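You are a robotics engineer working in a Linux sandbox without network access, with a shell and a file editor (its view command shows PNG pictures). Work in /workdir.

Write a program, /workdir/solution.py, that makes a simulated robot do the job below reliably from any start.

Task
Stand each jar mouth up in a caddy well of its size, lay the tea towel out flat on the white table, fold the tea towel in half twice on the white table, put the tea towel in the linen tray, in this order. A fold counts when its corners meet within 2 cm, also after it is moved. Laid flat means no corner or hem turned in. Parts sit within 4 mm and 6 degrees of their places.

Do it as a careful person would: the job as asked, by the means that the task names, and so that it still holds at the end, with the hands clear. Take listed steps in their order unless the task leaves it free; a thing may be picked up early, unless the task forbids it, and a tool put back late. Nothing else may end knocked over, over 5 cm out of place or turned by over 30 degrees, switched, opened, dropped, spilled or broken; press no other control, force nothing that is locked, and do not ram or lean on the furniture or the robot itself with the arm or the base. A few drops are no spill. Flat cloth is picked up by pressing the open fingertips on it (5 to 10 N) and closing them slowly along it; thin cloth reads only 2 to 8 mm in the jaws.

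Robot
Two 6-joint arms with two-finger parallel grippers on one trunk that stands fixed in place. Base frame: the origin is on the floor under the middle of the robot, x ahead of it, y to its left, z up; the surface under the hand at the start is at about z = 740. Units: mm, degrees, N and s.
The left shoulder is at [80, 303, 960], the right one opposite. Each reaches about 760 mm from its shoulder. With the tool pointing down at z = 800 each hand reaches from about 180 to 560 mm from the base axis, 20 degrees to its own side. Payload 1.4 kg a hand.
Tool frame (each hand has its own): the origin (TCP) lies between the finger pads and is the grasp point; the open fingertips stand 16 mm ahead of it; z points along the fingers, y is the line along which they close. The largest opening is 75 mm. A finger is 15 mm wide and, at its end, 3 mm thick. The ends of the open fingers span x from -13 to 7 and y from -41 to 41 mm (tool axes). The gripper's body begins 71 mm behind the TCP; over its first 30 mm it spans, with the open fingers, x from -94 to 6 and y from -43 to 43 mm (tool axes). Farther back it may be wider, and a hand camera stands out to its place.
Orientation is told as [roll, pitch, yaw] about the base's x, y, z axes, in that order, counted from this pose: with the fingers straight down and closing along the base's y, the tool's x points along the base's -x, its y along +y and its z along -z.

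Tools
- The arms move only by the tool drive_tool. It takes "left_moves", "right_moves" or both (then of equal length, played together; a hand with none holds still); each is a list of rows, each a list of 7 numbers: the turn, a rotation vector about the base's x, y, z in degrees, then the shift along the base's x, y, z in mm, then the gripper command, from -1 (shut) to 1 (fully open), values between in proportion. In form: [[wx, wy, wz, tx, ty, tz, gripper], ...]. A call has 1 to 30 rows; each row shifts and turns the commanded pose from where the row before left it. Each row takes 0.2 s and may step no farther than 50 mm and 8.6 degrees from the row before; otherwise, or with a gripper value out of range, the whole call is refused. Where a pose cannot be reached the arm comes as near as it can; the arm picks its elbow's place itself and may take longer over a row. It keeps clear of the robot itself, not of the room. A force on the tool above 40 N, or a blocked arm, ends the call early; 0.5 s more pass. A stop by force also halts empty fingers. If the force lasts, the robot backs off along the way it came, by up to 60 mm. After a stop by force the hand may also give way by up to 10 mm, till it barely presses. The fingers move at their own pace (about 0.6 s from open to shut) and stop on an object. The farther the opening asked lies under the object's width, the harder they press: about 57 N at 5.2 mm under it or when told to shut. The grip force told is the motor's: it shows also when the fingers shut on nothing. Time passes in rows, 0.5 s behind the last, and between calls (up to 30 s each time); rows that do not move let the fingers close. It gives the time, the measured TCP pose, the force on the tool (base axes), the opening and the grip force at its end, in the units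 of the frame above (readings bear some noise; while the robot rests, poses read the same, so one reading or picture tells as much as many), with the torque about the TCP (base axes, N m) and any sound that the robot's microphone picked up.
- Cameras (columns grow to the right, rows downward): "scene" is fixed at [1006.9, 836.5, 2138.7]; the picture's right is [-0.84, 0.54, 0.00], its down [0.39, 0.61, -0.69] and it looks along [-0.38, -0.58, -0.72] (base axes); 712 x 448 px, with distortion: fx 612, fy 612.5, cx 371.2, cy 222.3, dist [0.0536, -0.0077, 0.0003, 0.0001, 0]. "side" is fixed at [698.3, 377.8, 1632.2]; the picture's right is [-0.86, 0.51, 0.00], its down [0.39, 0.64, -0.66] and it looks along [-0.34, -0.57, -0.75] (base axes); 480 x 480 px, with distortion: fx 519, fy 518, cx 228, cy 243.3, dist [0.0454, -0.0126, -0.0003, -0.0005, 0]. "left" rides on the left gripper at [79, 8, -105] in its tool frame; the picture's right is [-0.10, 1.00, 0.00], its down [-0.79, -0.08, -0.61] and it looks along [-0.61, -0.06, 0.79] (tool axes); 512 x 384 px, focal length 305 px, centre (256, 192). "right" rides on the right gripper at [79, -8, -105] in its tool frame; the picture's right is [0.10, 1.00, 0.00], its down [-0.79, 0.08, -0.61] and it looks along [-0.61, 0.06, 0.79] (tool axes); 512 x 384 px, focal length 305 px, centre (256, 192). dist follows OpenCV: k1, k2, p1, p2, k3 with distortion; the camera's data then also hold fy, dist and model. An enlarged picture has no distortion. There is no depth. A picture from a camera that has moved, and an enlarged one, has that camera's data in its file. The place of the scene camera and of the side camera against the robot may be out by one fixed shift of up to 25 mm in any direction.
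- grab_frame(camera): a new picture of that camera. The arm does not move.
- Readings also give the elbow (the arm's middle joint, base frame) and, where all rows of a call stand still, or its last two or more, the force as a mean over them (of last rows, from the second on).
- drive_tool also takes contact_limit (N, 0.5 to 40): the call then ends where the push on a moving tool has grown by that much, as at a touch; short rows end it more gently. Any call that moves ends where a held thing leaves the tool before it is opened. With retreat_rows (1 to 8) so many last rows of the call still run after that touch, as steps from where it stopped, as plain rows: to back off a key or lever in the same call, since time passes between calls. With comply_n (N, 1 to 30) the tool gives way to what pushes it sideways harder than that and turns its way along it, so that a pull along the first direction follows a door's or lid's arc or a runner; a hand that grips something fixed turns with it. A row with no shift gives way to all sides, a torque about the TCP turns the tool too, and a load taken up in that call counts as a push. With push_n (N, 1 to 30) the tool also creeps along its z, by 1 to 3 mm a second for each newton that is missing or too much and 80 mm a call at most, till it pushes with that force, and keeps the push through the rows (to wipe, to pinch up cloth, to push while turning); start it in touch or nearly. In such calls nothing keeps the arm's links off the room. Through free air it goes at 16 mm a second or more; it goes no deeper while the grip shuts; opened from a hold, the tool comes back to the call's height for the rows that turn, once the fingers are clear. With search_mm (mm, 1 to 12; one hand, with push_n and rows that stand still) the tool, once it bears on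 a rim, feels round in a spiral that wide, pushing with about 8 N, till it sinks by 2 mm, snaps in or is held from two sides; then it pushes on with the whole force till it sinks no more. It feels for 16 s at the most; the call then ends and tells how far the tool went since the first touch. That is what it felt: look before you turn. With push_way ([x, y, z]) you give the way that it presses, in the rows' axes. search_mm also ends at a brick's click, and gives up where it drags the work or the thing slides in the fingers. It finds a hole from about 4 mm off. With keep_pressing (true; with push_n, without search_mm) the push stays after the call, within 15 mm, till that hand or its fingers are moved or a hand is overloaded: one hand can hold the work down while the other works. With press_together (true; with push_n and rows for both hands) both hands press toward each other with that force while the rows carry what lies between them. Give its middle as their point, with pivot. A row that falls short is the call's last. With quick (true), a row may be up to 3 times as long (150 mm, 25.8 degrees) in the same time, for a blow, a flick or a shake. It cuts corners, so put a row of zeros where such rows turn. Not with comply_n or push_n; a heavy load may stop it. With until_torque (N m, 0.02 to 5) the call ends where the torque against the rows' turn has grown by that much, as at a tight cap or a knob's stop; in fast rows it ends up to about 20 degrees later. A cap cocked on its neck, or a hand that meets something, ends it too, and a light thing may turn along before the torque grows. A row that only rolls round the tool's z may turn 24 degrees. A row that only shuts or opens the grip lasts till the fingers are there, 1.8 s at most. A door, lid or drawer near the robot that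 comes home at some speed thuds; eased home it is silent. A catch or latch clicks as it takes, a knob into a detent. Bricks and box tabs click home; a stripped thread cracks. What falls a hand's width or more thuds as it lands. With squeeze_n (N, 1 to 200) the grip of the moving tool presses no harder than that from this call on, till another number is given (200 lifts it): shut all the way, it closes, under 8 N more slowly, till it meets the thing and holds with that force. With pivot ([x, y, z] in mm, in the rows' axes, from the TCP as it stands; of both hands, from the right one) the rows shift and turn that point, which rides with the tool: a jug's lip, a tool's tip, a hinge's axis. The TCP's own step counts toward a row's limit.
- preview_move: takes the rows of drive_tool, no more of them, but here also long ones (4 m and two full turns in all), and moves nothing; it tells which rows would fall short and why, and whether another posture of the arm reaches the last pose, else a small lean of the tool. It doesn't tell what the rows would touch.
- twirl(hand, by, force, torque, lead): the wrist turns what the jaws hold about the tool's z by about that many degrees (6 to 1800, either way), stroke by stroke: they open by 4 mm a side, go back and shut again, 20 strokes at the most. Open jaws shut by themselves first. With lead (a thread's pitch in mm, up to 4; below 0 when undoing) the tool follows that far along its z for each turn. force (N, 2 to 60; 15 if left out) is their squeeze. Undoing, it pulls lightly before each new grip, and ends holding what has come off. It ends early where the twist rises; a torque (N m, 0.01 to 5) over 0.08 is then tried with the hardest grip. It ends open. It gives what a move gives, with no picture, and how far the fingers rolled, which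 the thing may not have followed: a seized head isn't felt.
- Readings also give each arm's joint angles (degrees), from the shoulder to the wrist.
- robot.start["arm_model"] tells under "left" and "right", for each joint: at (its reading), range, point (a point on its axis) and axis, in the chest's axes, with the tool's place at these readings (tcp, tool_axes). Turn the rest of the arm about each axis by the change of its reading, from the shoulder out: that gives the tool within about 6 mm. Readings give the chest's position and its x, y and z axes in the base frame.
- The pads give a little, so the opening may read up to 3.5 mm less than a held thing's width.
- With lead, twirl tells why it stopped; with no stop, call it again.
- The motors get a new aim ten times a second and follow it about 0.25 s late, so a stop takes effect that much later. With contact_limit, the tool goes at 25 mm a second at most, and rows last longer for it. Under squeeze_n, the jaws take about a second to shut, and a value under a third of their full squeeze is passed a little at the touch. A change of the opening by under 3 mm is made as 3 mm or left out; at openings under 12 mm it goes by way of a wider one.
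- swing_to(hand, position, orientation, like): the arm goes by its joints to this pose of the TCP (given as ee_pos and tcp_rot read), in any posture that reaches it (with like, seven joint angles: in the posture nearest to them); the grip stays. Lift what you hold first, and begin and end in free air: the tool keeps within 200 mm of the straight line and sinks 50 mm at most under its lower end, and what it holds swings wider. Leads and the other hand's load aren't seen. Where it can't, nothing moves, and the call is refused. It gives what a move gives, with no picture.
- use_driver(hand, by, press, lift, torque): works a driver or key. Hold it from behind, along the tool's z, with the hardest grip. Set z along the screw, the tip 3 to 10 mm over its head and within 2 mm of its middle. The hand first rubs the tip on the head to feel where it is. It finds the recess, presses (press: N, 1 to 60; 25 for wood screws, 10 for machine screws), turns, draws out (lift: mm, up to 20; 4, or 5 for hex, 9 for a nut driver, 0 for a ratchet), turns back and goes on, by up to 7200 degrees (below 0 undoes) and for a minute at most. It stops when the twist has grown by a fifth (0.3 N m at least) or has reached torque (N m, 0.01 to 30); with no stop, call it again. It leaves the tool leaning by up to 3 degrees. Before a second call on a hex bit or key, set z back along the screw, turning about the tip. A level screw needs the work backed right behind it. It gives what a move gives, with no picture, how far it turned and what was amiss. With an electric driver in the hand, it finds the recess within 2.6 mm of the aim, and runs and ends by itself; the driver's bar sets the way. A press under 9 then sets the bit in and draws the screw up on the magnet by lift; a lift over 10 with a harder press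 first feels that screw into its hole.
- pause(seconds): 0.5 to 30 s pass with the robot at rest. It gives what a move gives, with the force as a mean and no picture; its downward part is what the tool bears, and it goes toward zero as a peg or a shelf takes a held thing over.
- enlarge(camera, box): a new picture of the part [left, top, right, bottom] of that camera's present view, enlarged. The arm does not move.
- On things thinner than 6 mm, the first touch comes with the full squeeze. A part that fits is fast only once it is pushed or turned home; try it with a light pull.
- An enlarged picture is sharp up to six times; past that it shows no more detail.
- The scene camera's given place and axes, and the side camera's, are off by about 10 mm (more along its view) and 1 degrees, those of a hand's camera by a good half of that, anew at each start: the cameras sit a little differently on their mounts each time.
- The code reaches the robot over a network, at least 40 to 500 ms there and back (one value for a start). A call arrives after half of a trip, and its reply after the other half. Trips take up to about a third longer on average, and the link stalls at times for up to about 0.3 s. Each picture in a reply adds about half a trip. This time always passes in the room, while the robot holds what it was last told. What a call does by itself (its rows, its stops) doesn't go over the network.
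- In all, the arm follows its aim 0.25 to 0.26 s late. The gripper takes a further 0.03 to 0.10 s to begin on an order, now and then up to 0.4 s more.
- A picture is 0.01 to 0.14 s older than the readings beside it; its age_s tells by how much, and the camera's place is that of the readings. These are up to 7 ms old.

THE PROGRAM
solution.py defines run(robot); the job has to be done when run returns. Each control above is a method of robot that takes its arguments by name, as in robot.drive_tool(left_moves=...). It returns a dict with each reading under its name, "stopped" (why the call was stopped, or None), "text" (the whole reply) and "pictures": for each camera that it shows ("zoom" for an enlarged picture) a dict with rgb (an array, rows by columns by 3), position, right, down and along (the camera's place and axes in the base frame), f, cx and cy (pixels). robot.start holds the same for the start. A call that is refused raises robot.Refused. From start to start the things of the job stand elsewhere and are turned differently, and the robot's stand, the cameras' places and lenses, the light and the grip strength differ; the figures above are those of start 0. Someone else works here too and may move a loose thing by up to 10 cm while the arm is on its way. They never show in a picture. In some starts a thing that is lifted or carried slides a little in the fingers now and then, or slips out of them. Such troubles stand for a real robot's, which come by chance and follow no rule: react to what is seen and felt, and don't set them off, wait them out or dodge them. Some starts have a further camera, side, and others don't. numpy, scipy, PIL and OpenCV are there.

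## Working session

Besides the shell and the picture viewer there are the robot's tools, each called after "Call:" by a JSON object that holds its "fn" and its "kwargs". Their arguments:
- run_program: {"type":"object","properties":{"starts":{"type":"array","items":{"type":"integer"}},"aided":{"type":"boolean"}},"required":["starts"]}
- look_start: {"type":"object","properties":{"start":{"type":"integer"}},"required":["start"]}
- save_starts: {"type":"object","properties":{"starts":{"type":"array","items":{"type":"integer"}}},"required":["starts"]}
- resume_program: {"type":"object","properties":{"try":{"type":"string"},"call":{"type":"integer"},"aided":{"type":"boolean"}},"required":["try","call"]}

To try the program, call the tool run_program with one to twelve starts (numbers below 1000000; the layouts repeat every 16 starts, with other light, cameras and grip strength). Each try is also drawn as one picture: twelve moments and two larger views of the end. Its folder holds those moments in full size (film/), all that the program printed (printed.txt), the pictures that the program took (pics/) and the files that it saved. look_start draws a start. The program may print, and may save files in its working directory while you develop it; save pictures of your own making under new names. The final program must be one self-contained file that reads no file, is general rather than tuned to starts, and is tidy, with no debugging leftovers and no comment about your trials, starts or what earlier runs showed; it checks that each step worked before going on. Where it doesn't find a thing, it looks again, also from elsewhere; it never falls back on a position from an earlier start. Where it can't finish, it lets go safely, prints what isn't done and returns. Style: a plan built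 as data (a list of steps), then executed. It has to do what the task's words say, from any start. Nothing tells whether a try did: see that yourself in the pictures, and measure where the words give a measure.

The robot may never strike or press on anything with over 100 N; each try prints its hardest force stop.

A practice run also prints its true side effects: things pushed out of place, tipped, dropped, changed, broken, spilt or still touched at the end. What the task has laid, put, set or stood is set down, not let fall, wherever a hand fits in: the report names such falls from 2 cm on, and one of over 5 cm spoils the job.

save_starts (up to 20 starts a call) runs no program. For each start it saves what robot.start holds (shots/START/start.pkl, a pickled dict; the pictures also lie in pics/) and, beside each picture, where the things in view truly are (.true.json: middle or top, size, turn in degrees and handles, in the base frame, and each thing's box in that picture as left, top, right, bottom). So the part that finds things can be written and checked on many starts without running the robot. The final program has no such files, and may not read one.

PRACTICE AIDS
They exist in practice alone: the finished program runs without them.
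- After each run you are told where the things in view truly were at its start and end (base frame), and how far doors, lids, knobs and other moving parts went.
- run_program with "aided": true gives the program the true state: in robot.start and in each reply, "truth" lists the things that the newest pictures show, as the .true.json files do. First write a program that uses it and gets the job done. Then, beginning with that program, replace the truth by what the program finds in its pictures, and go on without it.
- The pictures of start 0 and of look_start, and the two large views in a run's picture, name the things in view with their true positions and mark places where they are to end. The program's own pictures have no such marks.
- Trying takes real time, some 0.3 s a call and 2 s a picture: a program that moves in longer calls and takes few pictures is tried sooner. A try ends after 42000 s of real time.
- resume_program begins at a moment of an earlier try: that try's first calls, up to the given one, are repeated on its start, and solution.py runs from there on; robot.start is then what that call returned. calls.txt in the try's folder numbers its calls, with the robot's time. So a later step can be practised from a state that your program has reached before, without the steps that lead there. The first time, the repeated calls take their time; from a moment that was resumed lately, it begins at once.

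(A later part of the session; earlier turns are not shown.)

```bash
cd /workdir; cat dev/seq.py; cat src/20_rig.py
```

```text
import sys,glob,os,cv2,numpy as np
sys.path.insert(0,'/workdir/dev'); from mont import mont
run=sys.argv[1]; cols=int(sys.argv[2]); ims=[]
for s in sys.argv[3:]:
    fs=sorted(glob.glob(f'/workdir/runs/{run}_start{s}/t???.png')); row=[]
    for f in fs:
        h=f[:-4]+'h.png'; im=cv2.imread(h if os.path.exists(h) else f); cv2.putText(im,f's{s} '+f[-8:-4],(4,20),0,.7,(0,0,200),2); row.append(im)
    ims+=row+[np.zeros((449,449,3),np.uint8)]*(-len(row)%cols)
mont(ims,cols,'/workdir/view/a.png',1560//cols)
# ------------------------------------------------------------------------------------------ motion

ROW_SHIFT, ROW_TURN, ROWS_PER_CALL = 48.0, 8.3 * DEG, 30


def row_lengths(arm, joints):
    """The length of each step of a joint path, in rows at full speed."""
    position, tool = arm.forward(joints)
    turn = norm(to_rotvec(tool[1:] @ np.swapaxes(tool[:-1], 1, 2)))
    swing = abs(np.diff(joints, axis=0)).max(axis=1) / 1.3
    return np.maximum(norm(np.diff(position, axis=0)) / ROW_SHIFT, np.maximum(turn, swing) / ROW_TURN)


def resample(values, stations, wanted):
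    return np.stack([np.interp(wanted, stations, column) for column in np.transpose(values)], axis=1)


class Rig:
    """Moves the two arms along joint paths, making up for the friction of their soft joints."""

    def __init__(self, robot):
        self.robot = robot
        self.arms = [Arm(name, robot.start) for name in ("left", "right")]

    def other(self, arm):
        return self.arms[arm is self.arms[0]]

    def call(self, control, **arguments):
        try:
            reply = getattr(self.robot, control)(**arguments)
        except self.robot.Refused as refusal:
            raise Trouble(f"{control} was refused: {refusal}") from refusal
        if "left_ee_pos" in reply:
            for arm in self.arms:
                arm.take(reply)
        return reply

    def send(self, aims, openings=None):
        """Commands, for each arm, a series of joint aims (as read), one row each, and perhaps of openings."""
        series = {}
        for arm, joints in aims.items():
            jaws = np.full(len(joints), arm.opening) if openings is None else openings
            series[arm] = np.column_stack([[arm.aim, *np.clip(joints, JOINT_LOW, JOINT_HIGH)], [jaws[0], *jaws]])
        while True:
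            lengths = np.max([row_lengths(arm, s[:, :6]) for arm, s in series.items()], axis=0)
            if lengths.max() <= 1:
                break
            steps = np.hstack([0] + [i + np.arange(1, n + 1) / n for i, n in enumerate(lengths // 1 + 1)])
            series = {arm: resample(s, np.arange(len(s)), steps) for arm, s in series.items()}
        for first in range(0, len(lengths), ROWS_PER_CALL):
            parts = {arm: s[first:first + ROWS_PER_CALL + 1] for arm, s in series.items()}
            reply = self.call("drive_tool", **{arm.name + "_moves": self.rows(arm, part) for arm, part in parts.items()})
            for arm, part in parts.items():
                arm.aim, arm.opening = part[-1, :6], part[-1, 6]
            fault = reply["stopped"] or next((key for key in reply if "out of reach" in key), None)
            if fault:
                for arm in parts:
                    self.resync(arm)
                if reply["stopped"] or max(abs(arm.read - s[-1, :6]).max() for arm, s in series.items()) > 5 * DEG:
                    raise (Slip if "left the tool" in fault else Trouble)(f"a move fell short: {fault}")
                break

    @staticmethod
    def rows(arm, series):
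        position, tool = arm.forward(series[:, :6])
        turns = to_rotvec(tool[1:] @ np.swapaxes(tool[:-1], 1, 2)) / DEG
        grips = np.clip(2 * series[1:, 6] / FULL_OPENING - 1, -1, 1)
        return np.column_stack([turns, np.diff(position, axis=0), grips]).tolist()

    def follow(self, paths, speed=1.0, press=0.0, rest=1):
        """Runs equally long joint paths together; `press` is a downward force at their end."""
        paths = {arm: np.vstack([arm.joints, path]) for arm, path in paths.items()}
        lengths = np.max([row_lengths(arm, path) for arm, path in paths.items()], axis=0)
        stations = np.concatenate([[0], np.cumsum(lengths + 1e-6)])
        pace = np.concatenate([[0.6], np.ones(int(stations[-1] / (0.92 * speed))), [0.55, 0.2]])
        wanted = stations[-1] * np.cumsum(pace) / pace.sum()
        aims, steady = {}, {}
        for arm, path in paths.items():
            joints = resample(path, stations, wanted)
            senses = self.senses(path[0], joints, arm.sense)
            aim = arm.to_read(joints, senses) + senses * arm.dead_band(joints)
            torque = arm.jacobian(joints[-1], arm.forward(joints[-1])[0])[2] * -press / 1000
            aims[arm] = np.vstack([aim] + [aim[-1] + torque / STIFFNESS] * rest)
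            arm.sense = senses[-1]
            steady[arm] = (joints[-1] - joints[max(len(joints) - 6, 0)]) * arm.sense > 3 * DEG
        self.send(aims)
        if not press:
            for arm, moved in steady.items():
                ratio = (arm.aim - arm.read) * arm.sense / arm.dead_band(arm.read)
                arm.friction[moved] *= np.clip(ratio[moved], 0.6, 1.6) ** 0.2

    @staticmethod
    def senses(start, joints, sense):
        """The direction in which each joint is travelling at each point of a path."""
        farthest, senses = start, []
        for q in joints:
            sense = np.where(abs(q - farthest) > 0.08 * DEG, np.sign(q - farthest), sense)
            farthest = np.where((q - farthest) * sense > 0, q, farthest)
            senses.append(sense)
        return np.array(senses)

    def settle(self, goals, within=1.0, point=FINGERTIP, tries=4):
        """Nudges sticking joints till a point on each tool is that near to where it should be."""
        for _ in range(tries):
            aims = {}
            for arm, goal in goals.items():
                (position, tool), (wanted, axes) = arm.pose, arm.forward(goal)
                error = goal - arm.joints
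                near = norm(position + tool @ point - wanted - axes @ point) < within
                if near and abs(error).max() < within * 0.8 * DEG:
                    continue
                moving = abs(error) > 0.07 * DEG
                sense = np.where(moving, np.sign(error), arm.sense)
                reversal = (sense - arm.sense) * (0.85 * arm.dead_band(goal) + GEAR_PLAY)
                aims[arm] = [arm.aim + moving * error + reversal] * 2
                arm.sense = sense
            if not aims:
                return
            self.send(aims)

    def set_jaws(self, openings):
        for arm, opening in openings.items():
            arm.opening = opening
        self.send({arm: [arm.aim] * 2 for arm in openings})

    def resync(self, arm):
        """Makes the command known again after a call that has shifted it by itself."""
        position, tool = arm.forward(arm.read)
        angles = Rotation.from_matrix(tool @ attitude(0, 0).T).as_euler("xyz", degrees=True)
        arm.aim, arm.sense = arm.read.copy(), np.zeros(6)
        self.call("swing_to", hand=arm.name, position=position.tolist(), orientation=angles.tolist(),
                  like=arm.angles)

    def wait(self, seconds):
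        self.call("pause", seconds=seconds)
```

```bash
cd /workdir; cat > dev/pick.py <<'EOF'
# pick.py COLS RUN start:tag,tag ...
import sys,os,cv2,numpy as np
sys.path.insert(0,'/workdir/dev'); from mont import mont
cols=int(sys.argv[1]); run=sys.argv[2]; ims=[]
for a in sys.argv[3:]:
    s,tags=a.split(':')
    for t in tags.split(','):
        f=f'/workdir/runs/{run}_start{s}/t{t}'; im=cv2.imread(f+'h.png' if os.path.exists(f+'h.png') else f+'.png'); cv2.putText(im,f's{s} t{t}',(4,20),0,.7,(0,0,200),2); ims.append(im)
mont(ims,cols,'/workdir/view/a.png',min(449,1560//cols))
EOF
python3 dev/pick.py 4 019 15:299,324,347,370 4:315,342,367,392 9:330,356,382,408
```

```text
(no output)
```

View /workdir/view/a.png

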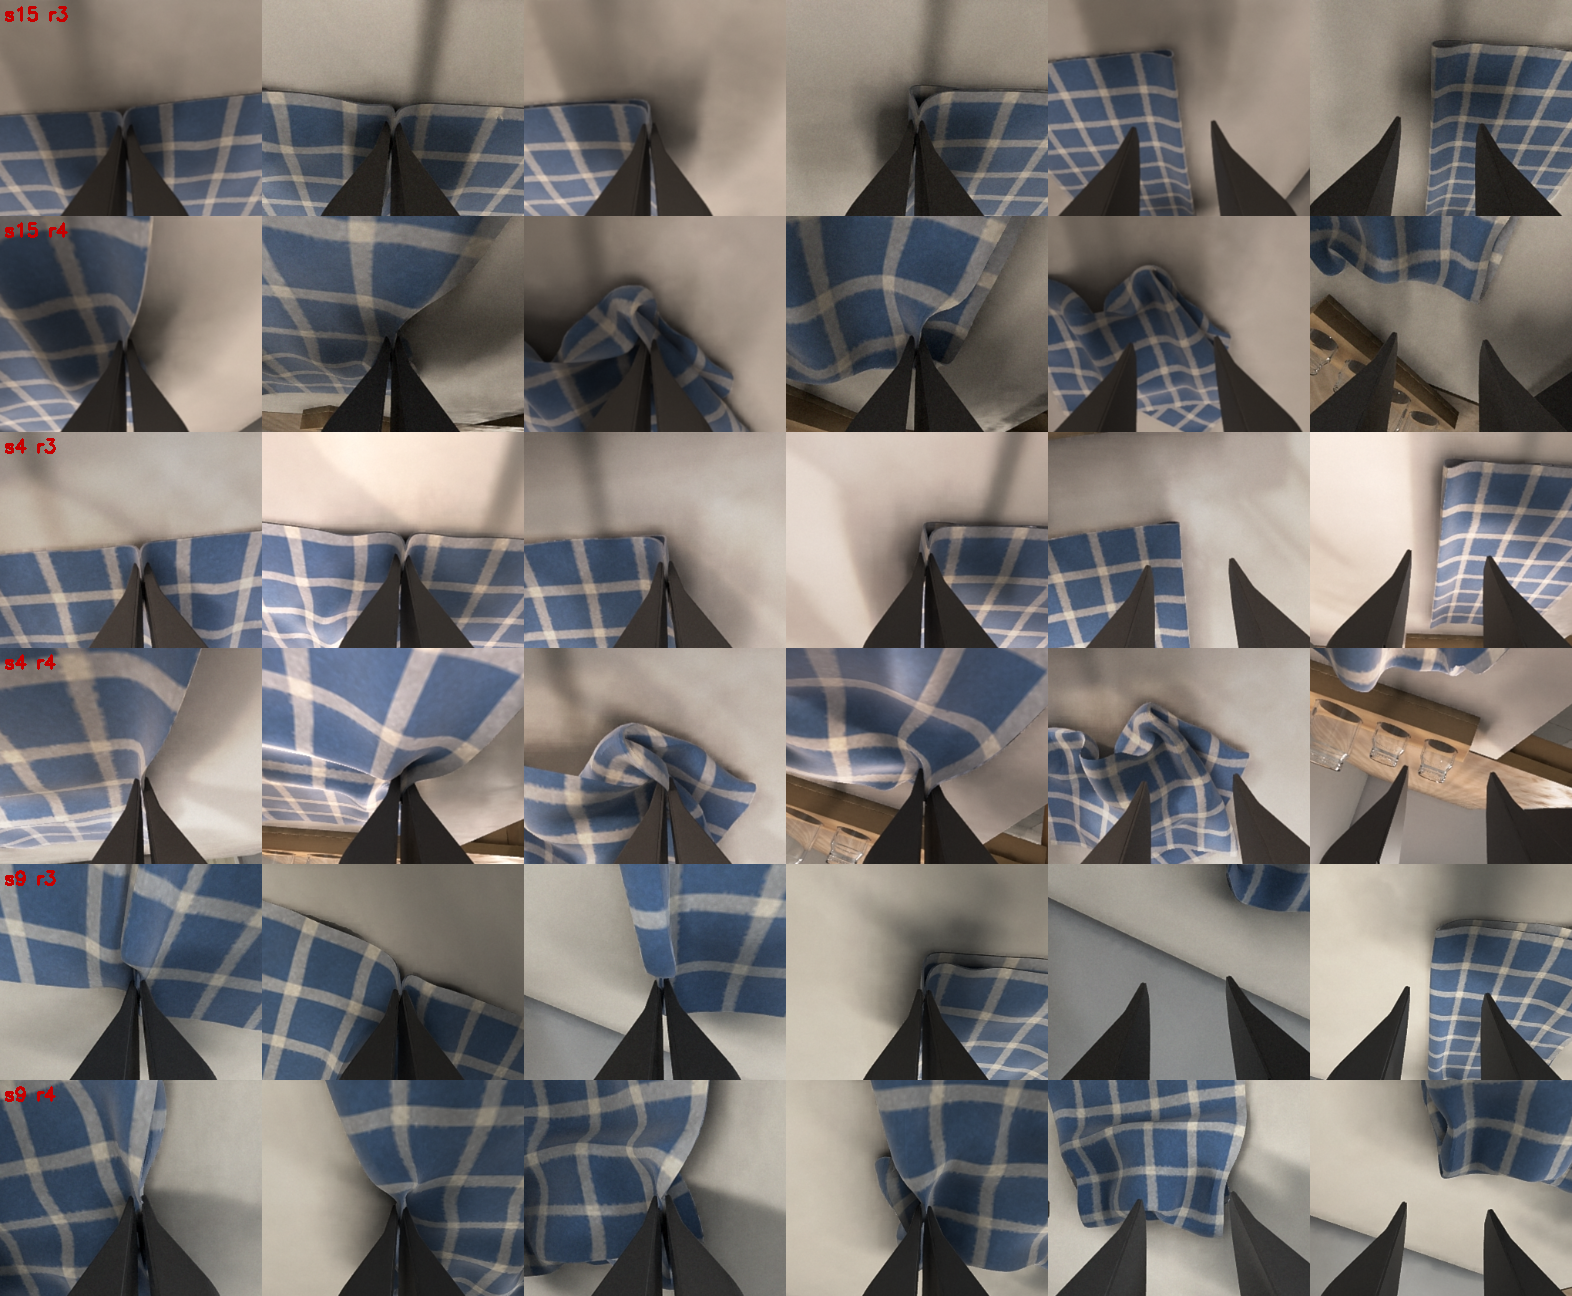

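```bash
cd /workdir; cat > dev/rows.py <<'EOF'
# rows.py RUN start:row,row ... : rows of hauls.png
import sys,cv2,numpy as np
run=sys.argv[1]; ims=[]
for a in sys.argv[2:]:
    s,rows=a.split(':'); im=cv2.imread(f'/workdir/runs/{run}_start{s}/hauls.png')
    for r in map(int,rows.split(',')):
        x=im[216*r:216*r+216].copy(); cv2.putText(x,f's{s} r{r}',(4,20),0,.6,(0,0,200),2); ims.append(x)
cv2.imwrite('/workdir/view/a.png',np.vstack(ims))
EOF
python3 dev/rows.py 019 15:3,4 4:3,4 9:3,4; for s in 15 4; do cat runs/019_start$s/out.txt | dev/c.sh | sed -n '/in half$/,/linen tray\|FAILED/p' | grep -E "follow|pinch|carry|release|send" | cut -c1-200 | head -22; echo; done
```

```text
[306 624s] follow [r [-6.4 -0.3 0.5] 9.1 l [-5.8 1.9 4.6] 10.7]
[308 628s] follow [r [-5.1 -0.5 0.3] 9.5 l [-4 2.8 4.6] 10.1]
[309 631s] send [r 2.2 49.7 l 2.2 49.7]
[311 631s] pinch c0.7 gap88 r [ 474 -159]>[ 520 -155] l [459 114]>[472 115] [2.2 49.7 [ 3 1 -3] 2.2 49.7 [2 2 1]]
[314 638s] carry [2.2 [-1 1 -0] 2.2 [-2 -0 1]] [[351 -209 747] [368 -207 741] [301 100 741] [291 101 741]]
[318 643s] release [[351 -209 747] [368 -207 741] [301 100 741] [291 101 741]] 0.51
[331 675s] follow [l [-3.8 6.2 5.8] 11.2 r [-3.3 0.2 4.6] 12.0]
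[333 678s] follow [l [-4 3.9 5.6] 11.9 r [-2.8 0.1 4.3] 11.7]
[336 681s] send TROUBLE a move fell short: left hand out of reach approached as far as the arm can
[336 681s] pinch TROUBLE a move fell short: left hand out of reach approached as far as the arm can
[354 729s] follow [l [-2.4 1.5 6.2] 11.3 r [0.3 1.3 5.5] 12.6]
[355 736s] send [l 2.4 7.3 r 2.2 60.5]
[357 736s] pinch c3.9 gap25 l [483 -22]>[404 119] r [355 -40]>[277 96] [2.4 7.3 [13 0 4] 2.2 60.5 [-2 4 2]]
[360 744s] carry [2.4 [-1 0 -2] 2.0 [2 1 2]] [[266 -49 746] [461 -89 752] [400 115 741] [256 18 746]]
[364 748s] release [[267 -54 746] [461 -89 752] [400 115 741] [254 17 743]] 0.37

[322 647s] follow [r [-0 0.4 4. ] 9.0 l [ 1.4 -3.8 2.7] 10.6]
[324 650s] follow [l [-3.4 -1 2.5] 12.6]
[326 654s] follow [l [-1.1 -3.2 2.5] 10.2]
[327 656s] send [r 2.4 33.5 l 2.2 54.8]
[329 656s] pinch c0.9 gap48 r [ 436 -140]>[ 526 -103] l [451 138]>[526 175] [2.4 33.5 [-2 1 1] 2.2 54.8 [ 2 -2 -1]]
[332 664s] carry [2.4 [-2 -1 0] 2.2 [ 0 -4 1]] [[350 -119 747] [367 -125 742] [360 192 741] [355 194 753]]
[336 670s] release [[350 -119 748] [367 -125 742] [359 192 741] [354 194 753]] 0.5
[349 707s] follow [l [ 3.2 -4.7 6. ] 7.7 r [2.5 4.4 9.1] 11.3]
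[351 710s] follow [l [ 1.3 -0.8 5.9] 7.5 r [3.6 4.4 9. ] 11.3]
[352 717s] send [l 2.0 55.4 r 2.6 13.1]
[354 717s] pinch c3.0 gap44 l [519 35]>[470 140] r [380 35]>[331 140] [2.0 55.4 [11 0 3] 2.6 13.1 [-1 6 7]]
[357 725s] carry [2.0 [ 2 -6 -1] 2.6 [-1 0 -0]] [[290 21 746] [399 -60 742] [466 128 741] [343 51 741]]
[361 730s] release [[285 23 748] [403 -61 741] [466 128 741] [343 51 741]] 0.33
```

View /workdir/view/a.png

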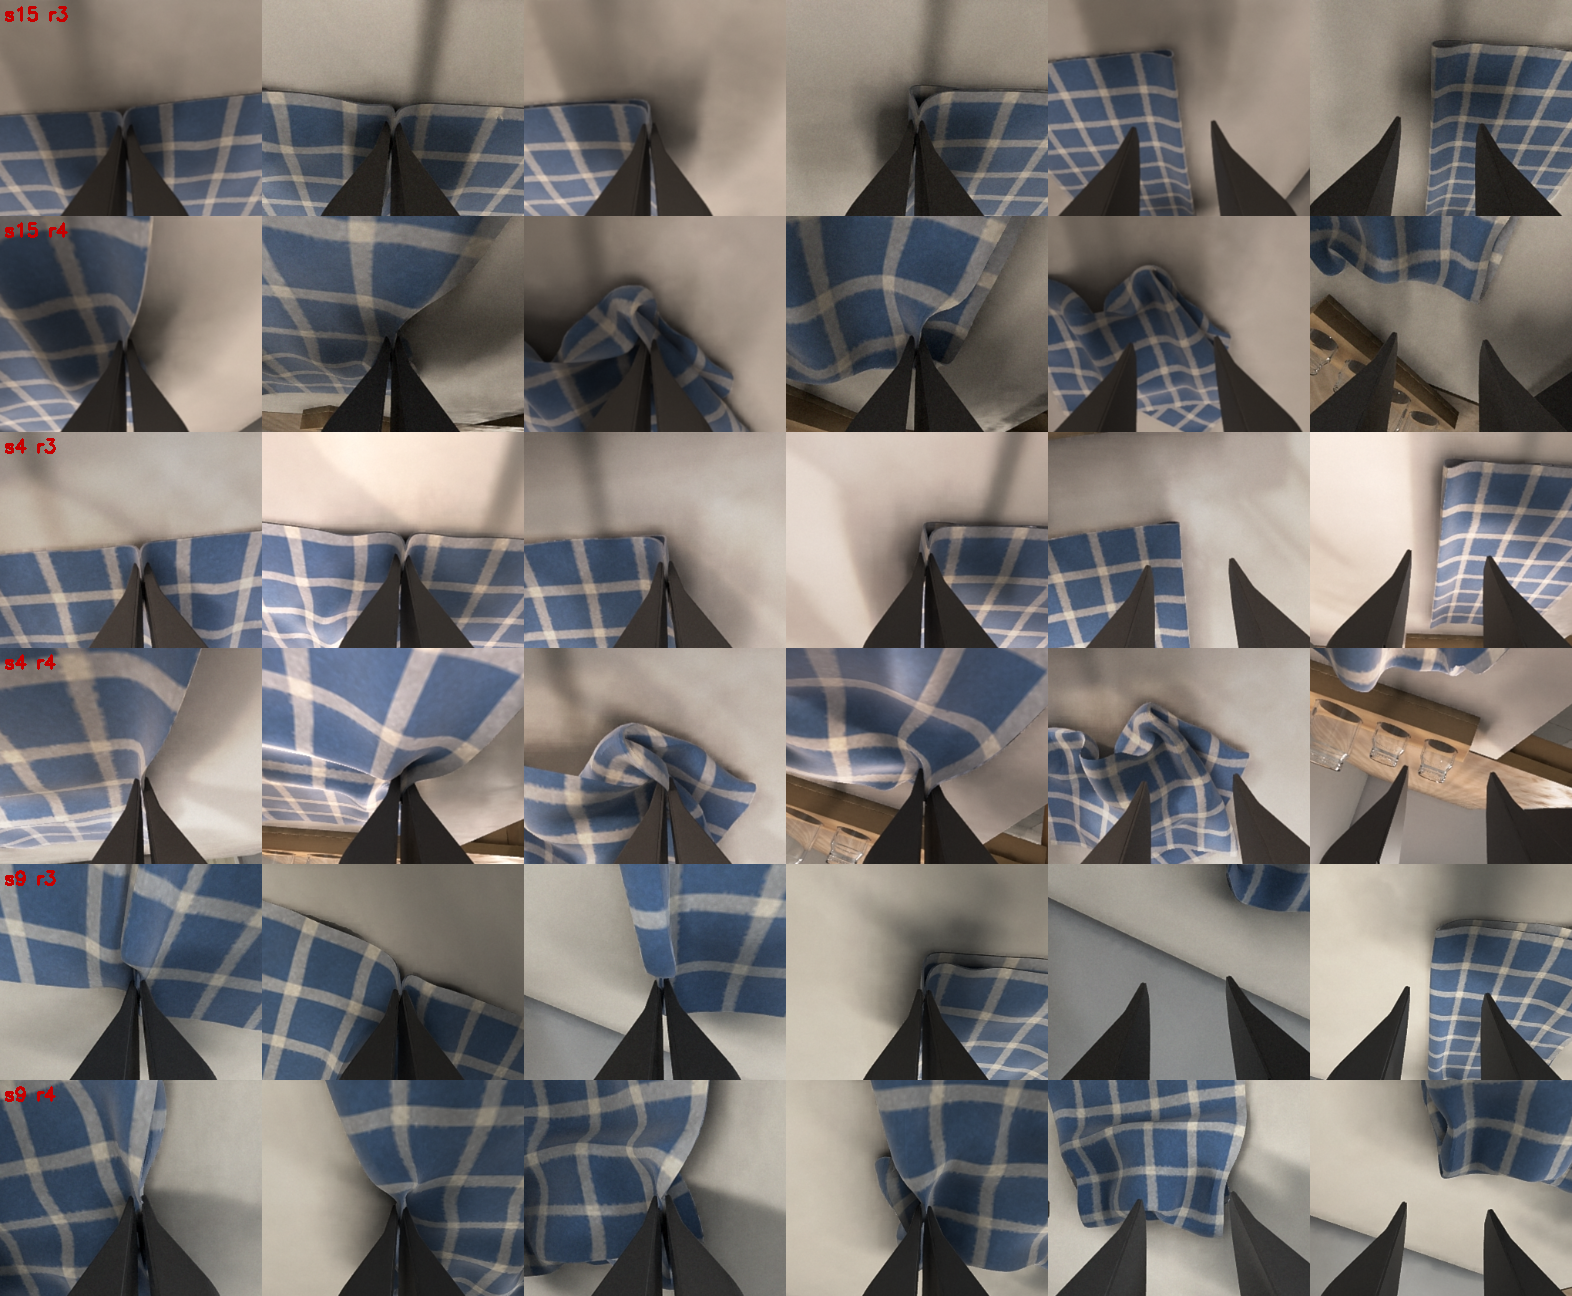

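```bash
cd /workdir
cat > dev/t36.py <<'EOF'
# faults in a run
import sys; sys.path.insert(0,'/workdir/dev')
from lg import *
for s in sys.argv[2:]:
    L=load(f'{sys.argv[1]}_start{s}',False)
    for i,(n,k,r) in enumerate(L):
        f=r.get('stopped') or next((key+': '+str(r[key]) for key in r if 'out of reach' in key),None)
        if f:
            h='left' if 'left hand' in f else 'right'; m=np.array(k.get(h+'_moves',[[0]*7]))
            print(s,i,n,len(m),f.replace('; the commanded pose is now the measured one','')[:230],np.array(r[h+'_ee_pos']).round().astype(int),np.array(r[h+'_joint angles']).round().astype(int),np.array(r[h+'_ft_force']).round().astype(int),r[h+'_width'])
EOF
python3 dev/t36.py 019 0 2 4 5 6 7 9 11 12 15 | sed 's/  */ /g'; cat src/10_arm.py
```

```text
0 313 drive_tool 26 stopped in row 26 (left hand): the arm was blocked [ 518 -173 781] [ 48 82 0 23 35 103 27] [-12 14 6] 4.0
0 349 drive_tool 29 stopped in row 29 (left hand): the arm was blocked [ 523 -192 787] [ 49 83 0 23 28 100 -2] [-7 8 2] 1.8
0 422 drive_tool 24 stopped in row 15 (right hand): the held thing left the tool [ 449 -440 1011] [-19 22 0 71 66 88 -10] [0 0 0] 1.0
2 381 drive_tool 10 stopped in row 5 (left hand): the held thing left the tool [619 197 773] [ -2 75 0 42 54 61 101] [1 1 1] 0.2
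2 386 drive_tool 13 right hand out of reach, approached as far as the arm can: row 3 (row 3: the arm would meet the other arm; short by 13.0 mm and 1.0 degrees) [377 236 818] [ 57 67 0 44 34 74 -26] [ 0 0 -1] 44.6
2 389 drive_tool 8 right hand out of reach, approached as far as the arm can: row 1 (row 1: the arm would meet the other arm; short by 12.0 mm and 1.0 degrees) [377 234 819] [ 57 66 0 44 34 74 -26] [ 0 2 -1] 62.6
5 190 drive_tool 2 right hand out of reach, approached as far as the arm can: row 1 (row 1: the arm can't take that pose from this posture; short by 0.0 mm and 4.0 degrees) [ 616 -209 787] [ 9 69 0 41 49 94 21] [4 1 1] 53.6
5 196 drive_tool 20 stopped in row 20 (left hand): the arm was blocked [ 324 187 1173] [ 41 -16 0 85 77 106 -85] [-1 1 -3] 53.6
5 253 drive_tool 10 stopped in row 10 (left hand): the arm was blocked (hand on something outside) [594 193 794] [ 25 76 0 37 67 122 -94] [-5 2 -1] 0.0
5 261 drive_tool 18 right hand out of reach, approached as far as the arm can: row 2 (row 2: the arm is stretched; short by 25.0 mm and 3.0 degrees) [646 -66 976] [ 23 64 0 16 54 100 17] [-2 0 0] 75.0
6 357 drive_tool 7 left hand out of reach, approached as far as the arm can: row 1 (row 1: the arm would meet the other arm; short by 6.0 mm and 0.0 degrees) [ 259 -208 845] [ 68 56 0 53 48 83 -24] [ 0 1 -1] 68.4
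6 360 drive_tool 7 left hand out of reach, approached as far as the arm can: row 1 (row 1: the arm would meet the other arm; short by 10.0 mm and 0.0 degrees) [ 259 -209 850] [ 68 56 0 52 49 83 -24] [ 1 0 -1] 75.1
9 100 drive_tool 30 stopped in row 16 (left hand): the held thing left the tool [503 297 828] [ 3 31 0 102 22 104 28] [-1 0 -1] 28.3
9 323 drive_tool 7 right hand out of reach, approached as far as the arm can: row 5 (row 5: the arm would meet the other arm; short by 9.0 mm and 0.0 degrees) [250 92 873] [59 42 0 71 66 91 69] [ 0 0 -1] 64.5
11 252 drive_tool 6 stopped in row 6 (right hand): the arm was blocked [498 149 770] [ 48 81 0 24 45 111 45] [ -9 -11 8] 2.4
11 287 drive_tool 14 stopped in row 14 (right hand): the arm was blocked [595 99 784] [36 81 0 25 34 98 54] [-5 -3 1] 42.4
11 293 drive_tool 4 stopped in row 4 (right hand): the arm was blocked (hand on something outside) [584 96 783] [36 80 0 26 37 98 54] [ 4 2 -1] 60.2
11 399 drive_tool 2 stopped in row 2 (right hand): the arm was blocked [292 151 764] [52 83 0 24 75 68 53] [-3 -5 4] 50.2
12 289 drive_tool 6 stopped in row 5 (left hand): the arm was blocked (arm near the other arm) [464 18 762] [ 35 60 0 63 46 83 -28] [-5 3 1] 2.2
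12 295 drive_tool 11 right hand out of reach, approached as far as the arm can: row 8 (row 8: the arm would meet the other arm; short by 8.0 mm and 0.0 degrees) [339 -26 871] [ 46 28 0 93 52 79 -63] [-1 0 -2] 44.8
12 327 drive_tool 6 stopped in row 3 (left hand): the arm was blocked (arm near the other arm) [471 23 763] [ 32 54 0 77 32 75 -32] [-3 0 2] 30.0
12 349 drive_tool 6 stopped in row 4 (left hand): the arm was blocked (arm near the other arm) [472 13 764] [ 32 55 0 73 35 73 -38] [-4 3 0] 20.0
15 334 drive_tool 6 left hand out of reach, approached as far as the arm can: row 3 (row 3: the arm would meet the other arm; short by 5.0 mm and 0.0 degrees) [496 -23 760] [ 36 68 0 49 48 78 -43] [ 3 0 13] 29.6
# --------------------------------------------------------------------------------------------- arm

SHOULDER_OUT, UPPER_ARM, FOREARM, WRIST_LINK = 20.0, 264.0, 252.25, 74.0
FOREARM_BEND = 13.76 * DEG
WRIST_TO_TCP = np.array([44.0, 0.0, 166.4])
JOINT_LOW = np.array([-146, -86, 18, -87, -87, -117]) * DEG
JOINT_HIGH = np.array([146, 116, 172, 87, 87, 117]) * DEG
JOINT_RESERVE = np.array([6, 5, 12, 3, 5, 3]) * DEG
LEAST_WRIST_OUT = 80.0
STIFFNESS = np.array([80.0, 80.0, 80.0, 10.0, 10.0, 10.0])  # N m per radian of lag
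FRICTION_LAG = np.array([0.35, 0.75, 0.5, 0.8, 0.8, 0.85]) * DEG
FRICTION_PER_LOAD = np.array([0, 0.05, 0.08, 0, 0, 0]) * DEG
GEAR_PLAY = np.array([0.19, 0.04, 0.05, 0.08, 0.06, 0.05]) * DEG
SAG_PER_LOAD = np.array([0, 0.05, 0.05, 0.45, 0.45, 0]) * DEG
FULL_OPENING = 75.0
FINGERTIP = np.array([0.0, 0.0, 16.0])
CAMERA_MOUNT = {
    "left": (np.array([79.3, 7.9, -104.7]), from_rotvec(np.array([-28.45, -31.37, 91.73]) * DEG)),
    "right": (np.array([79.3, -7.9, -104.7]), from_rotvec(np.array([-30.55, -27.72, 81.1]) * DEG)),
}

# Balls (x, y, z, radius; tool axes) that cover the hand. A finger's y counts from its pad.
FINGER_BALLS = np.array([
    [-1, 1.5, 13, 3], [4, 2, 6, 3], [-11, 2, 5, 3], [2, 4, -12, 5], [-20, 4, -13, 5],
    [-1, 8, -34, 8], [-36, 8, -33, 8], [-6, 12, -58, 13], [-42, 12, -57, 13], [-80, 12, -61, 13]])
HAND_BALLS = np.array([
    [-20, -22, -85, 28], [-20, 22, -85, 28], [-68, -22, -85, 28], [-68, 22, -85, 28],
    [-50, 0, -122, 42], [-44, 0, -166, 36], [-44, 0, -205, 38],
    [88, 0, -117, 27], [52, 0, -126, 12], [18, 0, -136, 12]])
FINGER_COUNT = 2 * len(FINGER_BALLS)
HAND_COUNT = FINGER_COUNT + len(HAND_BALLS)

TRUNK_MIDDLE, TRUNK_HALF = np.array([57.0, 0.0]), np.array([123.0, 463.0])
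TRUNK_BOTTOM, TRUNK_TOP = 838.0, 892.0
MAST_PLACE, MAST_RADIUS = np.array([-40.0, 0.0]), 35.0


class Arm:
    """Kinematics of one arm, with what has been learnt of its joints and its camera.

    Joint angles are the true ones unless a name says `read`. The motors' readings differ from
    them by fixed offsets, by sag under gravity and by gear play.
    """

    def __init__(self, name, reading):
        self.name = name
        self.side = 1 if name == "left" else -1
        self.base = np.array([60.0, 300.0 * self.side, 960.0])
        self.offset = np.zeros(6)
        self.mount_error = np.zeros(6)
        self.sense = np.zeros(6)
        self.friction = np.ones(6)
        self.take(reading)
        self.aim = self.read.copy()
        self.opening = self.width

    def take(self, reading):
        position = np.array(reading[self.name + "_ee_pos"], float)
        turn = Rotation.from_euler("xyz", reading[self.name + "_tcp_rot"], degrees=True)
        self.read = self.inverse(position, turn.as_matrix() @ attitude(0, 0))
        self.angles = list(reading[self.name + "_joint angles"])
        self.width = reading[self.name + "_width"]
        self.grip_force = reading[self.name + "_grip_force"]
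        self.force = np.array(reading[self.name + "_ft_force"], float)

    @property
    def joints(self):
        return self.to_true(self.read, self.sense)

    @property
    def pose(self):
        return self.forward(self.joints)

    @property
    def tip(self):
        return self.tip_at(self.joints)

    def tip_at(self, q):
        position, tool = self.forward(q)
        return position + tool @ FINGERTIP

    def to_true(self, read, sense):
        return read + self.offset + SAG_PER_LOAD * self.gravity_load(read) - GEAR_PLAY * sense

    def to_read(self, joints, sense):
        return joints - self.offset - SAG_PER_LOAD * self.gravity_load(joints) + GEAR_PLAY * sense

    def dead_band(self, joints):
        """How far each joint trails its command while it moves."""
        return self.friction * (FRICTION_LAG + FRICTION_PER_LOAD * abs(self.gravity_load(joints)))

    def chain(self, q):
        """A point on each joint's axis, those axes, and the tool's pose."""
        q = np.moveaxis(np.asarray(q, float), -1, 0)
        swivel = turn_about(2, q[0])
        out, across = swivel[..., 0], swivel[..., 1]

        def link(length, pitch):
            return length * (np.sin(pitch)[..., None] * out + np.cos(pitch)[..., None] * UP)

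        shoulder = self.base + SHOULDER_OUT * out
        elbow = shoulder + link(UPPER_ARM, q[1])
        wrist = elbow + link(FOREARM, q[1] + q[2] - FOREARM_BEND)
        pitched = swivel @ turn_about(1, q[1] + q[2] + q[3])
        hub = wrist + WRIST_LINK * pitched[..., 2]
        tool = pitched @ turn_about(0, q[4]) @ turn_about(2, q[5])
        points = np.stack([self.base + 0 * out, shoulder, elbow, wrist, hub, hub], axis=-2)
        axes = np.stack([swivel[..., 2], across, across, across, pitched[..., 0], tool[..., 2]], -2)
        return points, axes, hub + tool @ WRIST_TO_TCP, tool

    def forward(self, q):
        return self.chain(q)[2:]

    def inverse(self, position, tool):
        """Joint angles for tool poses; the elbow comes out straight where they are too far."""
        hub = position - tool @ WRIST_TO_TCP - self.base
        swivel = bearing(hub)
        local = turn_about(2, -swivel) @ tool
        pitch = np.arctan2(local[..., 0, 2], local[..., 2, 2]) % (2 * np.pi)
        out = norm(hub[..., :2]) - SHOULDER_OUT - WRIST_LINK * np.sin(pitch)
        up = hub[..., 2] - WRIST_LINK * np.cos(pitch)
        cosine = (out ** 2 + up ** 2 - UPPER_ARM ** 2 - FOREARM ** 2) / (2 * UPPER_ARM * FOREARM)
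        bend = np.arccos(np.clip(cosine, -1, 1))
        shoulder = np.arctan2(out, up) - np.arctan2(
            FOREARM * np.sin(bend), UPPER_ARM + FOREARM * np.cos(bend))
        elbow = bend + FOREARM_BEND
        return np.stack([swivel, shoulder, elbow, pitch - shoulder - elbow,
                         np.arcsin(np.clip(-local[..., 1, 2], -1, 1)),
                         np.arctan2(local[..., 1, 0], local[..., 1, 1])], axis=-1)

    def reach_tip(self, tip, tool):
        """Joint angles that bring the point between the fingertips to `tip`."""
        return self.inverse(tip - tool @ FINGERTIP, tool)

    def slack(self, q):
        """The least angle that any joint has left of its working range; below 0 out of reach."""
        read = q - self.offset
        pitches = np.cumsum(read[..., 1:4], axis=-1) - [0, FOREARM_BEND, 0]
        wrist_out = SHOULDER_OUT + np.sin(pitches) @ [UPPER_ARM, FOREARM, WRIST_LINK]
        ranges = np.minimum(read - JOINT_LOW, JOINT_HIGH - read) - JOINT_RESERVE
        return np.minimum(ranges.min(axis=-1), (wrist_out - LEAST_WRIST_OUT) / UPPER_ARM)

    def jacobian(self, q, point):
        """How a point that rides on the tool shifts, and how the tool turns, with each joint."""
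        points, axes, _, _ = self.chain(q)
        return np.vstack([np.cross(axes, point - points).T, axes.T])

    def gravity_load(self, q):
        """The torque of the arm's own weight on each joint, in N m."""
        points, axes, _, tool = self.chain(q)
        middles = (points[..., 1:4, :] + points[..., 2:5, :]) / 2
        links = [(middles[..., 0, :], 1.5, 2), (middles[..., 1, :], 1.0, 3),
                 (middles[..., 2, :], 0.8, 4), (points[..., 4, :] + 70 * tool[..., 2], 0.8, 6)]
        load = np.zeros(np.shape(q))
        for middle, mass, carriers in links:
            moment = np.cross(middle[..., None, :] - points, -9.81e-3 * mass * UP)
            load[..., :carriers] += (moment * axes).sum(axis=-1)[..., :carriers]
        return load

    def camera_in_tool(self):
        place, axes = CAMERA_MOUNT[self.name]
        return place + self.mount_error[:3], from_rotvec(self.mount_error[3:]) @ axes

    def camera(self, q):
        position, tool = self.forward(q)
        place, axes = self.camera_in_tool()
        return position + tool @ place, tool @ axes

    def balls(self, q, opening):
        """Centres and radii of balls that cover the fingers, the hand and the arm, in this order."""
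        points, axes, position, tool = self.chain(q)
        finger = FINGER_BALLS + [0, opening / 2, 0, 0]
        hand = np.vstack([finger, finger * [1, -1, 1, 1], HAND_BALLS])
        shoulder, elbow, wrist, hub = np.moveaxis(points[..., 1:5, :], -2, 0)
        crest = elbow + 55 * unit(np.cross(wrist - elbow, axes[..., 2, :]))
        limb = [hub - 65 * axes[..., 4, :]]
        limb += [wrist + t * (crest - wrist) for t in np.linspace(0, 1, 6)]
        limb += [elbow + t * (shoulder - elbow) for t in np.linspace(0, 0.6, 4)]
        centres = position[..., None, :] + hand[:, :3] @ np.swapaxes(tool, -1, -2)
        return (np.concatenate([centres, np.stack(limb, axis=-2)], axis=-2),
                np.concatenate([hand[:, 3], np.full(len(limb), 46.0)]))

    def own_gap(self, centres, radii):
        """Distance from the hand to the arm's own shoulder."""
        return (norm(centres - self.base) - radii)[..., :HAND_COUNT].min(axis=-1) - 80
```

```bash
cd /workdir; cat > dev/t37.py <<'EOF'
# commanded vs measured through a run
import sys; sys.path.insert(0,'/workdir/dev')
from lg import *; import sol,glob
from sol import norm,DEG
def walk(run):
    L=load(run,False); st=pickle.load(open(f'/workdir/runs/{run}/step0.pk','rb'))[0]
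    for a in st.arms: a.take(L[0][2])
    cmd={a.name:a.forward(a.read) for a in st.arms}
    for i,(n,k,r) in enumerate(L):
        if 'left_ee_pos' not in r: continue
        lag={}
        for a in st.arms:
            a.take(r); p,R=cmd[a.name]
            for row in k.get(a.name+'_moves',[]): p=p+row[3:6]; R=sol.from_rotvec(np.radians(row[:3]))@R
            if n=='swing_to' and k['hand']==a.name: p=np.array(k['position']); R=sol.Rotation.from_euler('xyz',k['orientation'],degrees=True).as_matrix()@sol.attitude(0,0)
            cmd[a.name]=p,R; P,T=a.forward(a.read); lag[a.name]=(p-P,norm(sol.to_rotvec(R@T.T))/DEG,(a.inverse(p,R)-a.read)/DEG)
        f=r.get('stopped') or next((key+': '+str(r[key]) for key in r if 'out of reach' in key),None)
        yield i,n,k,r,st,lag,f
def nearest(st):
    A,B=st.arms; (a,ra),(b,rb)=A.balls(A.read,A.width),B.balls(B.read,B.width); d=norm(a[:,None]-b)-ra[:,None]-rb; i,j=np.unravel_index(d.argmin(),d.shape); return int(d.min()),int(i),int(j)
if __name__=='__main__':
    for s in sys.argv[2:]:
        ok=[];near=[]
        for i,n,k,r,st,lag,f in walk(f'{sys.argv[1]}_start{s}'):
            if f:
                h='left' if 'left hand' in f else 'right'
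                print(s,i,'OTHER' if 'other arm' in f else f[:60],nearest(st) if 'other arm' in f else (int(norm(lag[h][0])),round(lag[h][1],1),lag[h][2].round(1)))
            elif n=='drive_tool':
                ok+=[(int(norm(l[0])),int(l[1]),i) for h,l in lag.items() if h+'_moves' in k]; near.append(nearest(st)+(i,))
        print(s,'  OK lags',sorted(ok)[-3:],'near',sorted(near)[:3])
EOF
python3 dev/t37.py 019 0 2 4 5 6 7 9 11 12 15 | sed 's/np.float64//g; s/array//g; s/  */ /g'
```

```text
0 313 stopped in row 26 (left hand): the arm was blocked; the comm (39, (5.1), ([ 1.6, 4.8, -5.3, 4.8, -1.1, 1.6]))
0 349 stopped in row 29 (left hand): the arm was blocked; the comm (52, (7.5), ([ 1.7, 5.7, -5.7, 7.1, -0.7, 1.3]))
0 422 stopped in row 15 (right hand): the held thing left the tool (141, (27.5), ([ 6.7, 9.8, -20. , -13.9, 7.5, -7.9]))
0 OK lags [(89, 12, 379), (89, 12, 383), (89, 12, 384)] near [(41, 30, 38, 402), (41, 30, 38, 403), (46, 30, 38, 404)]
2 381 stopped in row 5 (left hand): the held thing left the tool; (14, (2.6), ([ 0.8, 4.5, -9.7, 6.5, -2.4, 1.3]))
2 386 OTHER (31, 37, 30)
2 389 OTHER (33, 37, 30)
2 OK lags [(63, 7, 374), (66, 8, 375), (69, 8, 385)] near [(29, 30, 27, 169), (29, 37, 30, 374), (30, 37, 30, 373)]
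4 OK lags [(54, 8, 255), (62, 7, 378), (66, 10, 379)] near [(17, 30, 34, 271), (17, 30, 34, 272), (28, 30, 34, 273)]
5 190 right hand out of reach, approached as far as the arm can: r (29, (4.5), ([-1.6, 1.9, -1.9, 0.8, 3.8, -2. ]))
5 196 stopped in row 20 (left hand): the arm was blocked; the comm (18, (2.8), ([-0.3, -0.6, -2.7, 0.5, -0.7, 0.8]))
5 253 stopped in row 10 (left hand): the arm was blocked (hand on (11, (2.4), ([ 0.4, 1.3, -1. , 1.5, 1.2, 0.5]))
5 261 right hand out of reach, approached as far as the arm can: r (390, (90.9), ([ 1.9, -81.3, 73.8, 22.8, -17.3, -86.5]))
5 OK lags [(57, 7, 176), (59, 6, 228), (59, 10, 252)] near [(16, 10, 27, 165), (25, 30, 30, 257), (26, 30, 30, 256)]
6 357 OTHER (3, 30, 38)
6 360 OTHER (0, 30, 38)
6 OK lags [(47, 5, 304), (53, 7, 305), (61, 8, 305)] near [(1, 30, 38, 367), (3, 30, 38, 359), (9, 30, 39, 368)]
7 OK lags [(54, 6, 169), (55, 7, 170), (57, 8, 201)] near [(24, 32, 30, 284), (31, 27, 30, 283), (32, 27, 30, 282)]
9 100 stopped in row 16 (left hand): the held thing left the tool; (187, (37.5), ([ 4.9, -29.9, 37.9, 3.1, -11. , -32.6]))
9 323 OTHER (31, 37, 30)
9 OK lags [(46, 5, 394), (47, 5, 392), (48, 7, 395)] near [(5, 30, 30, 366), (17, 34, 31, 336), (21, 34, 31, 339)]
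11 252 stopped in row 6 (right hand): the arm was blocked; the comm (80, (12.7), ([ 0.1, 8.1, -5.6, 9.8, -2.1, -0.4]))
11 287 stopped in row 14 (right hand): the arm was blocked; the com (76, (8.2), ([-0.4, -2.1, -7.5, 1.3, -0.3, -0.4]))
11 293 stopped in row 4 (right hand): the arm was blocked (hand on (42, (5.5), ([-0.1, -1.6, -2.5, -1.4, 0.2, -0. ]))
11 399 stopped in row 2 (right hand): the arm was blocked; the comm (78, (16.7), ([-0.3, 9.1, -7.2, 12.4, 9.6, -2.1]))
11 OK lags [(53, 6, 419), (66, 15, 394), (71, 15, 396)] near [(27, 27, 18, 82), (55, 40, 27, 275), (67, 30, 16, 329)]
12 289 OTHER (9, 26, 30)
12 295 OTHER (8, 25, 30)
12 327 OTHER (17, 31, 30)
12 349 OTHER (15, 31, 30)
12 OK lags [(47, 5, 264), (48, 6, 265), (49, 7, 213)] near [(-5, 17, 30, 293), (-5, 17, 30, 294), (6, 32, 30, 355)]
15 334 OTHER (13, 31, 30)
15 OK lags [(52, 7, 412), (53, 7, 254), (74, 10, 412)] near [(-6, 32, 30, 340), (1, 25, 30, 355), (3, 20, 30, 338)]
```

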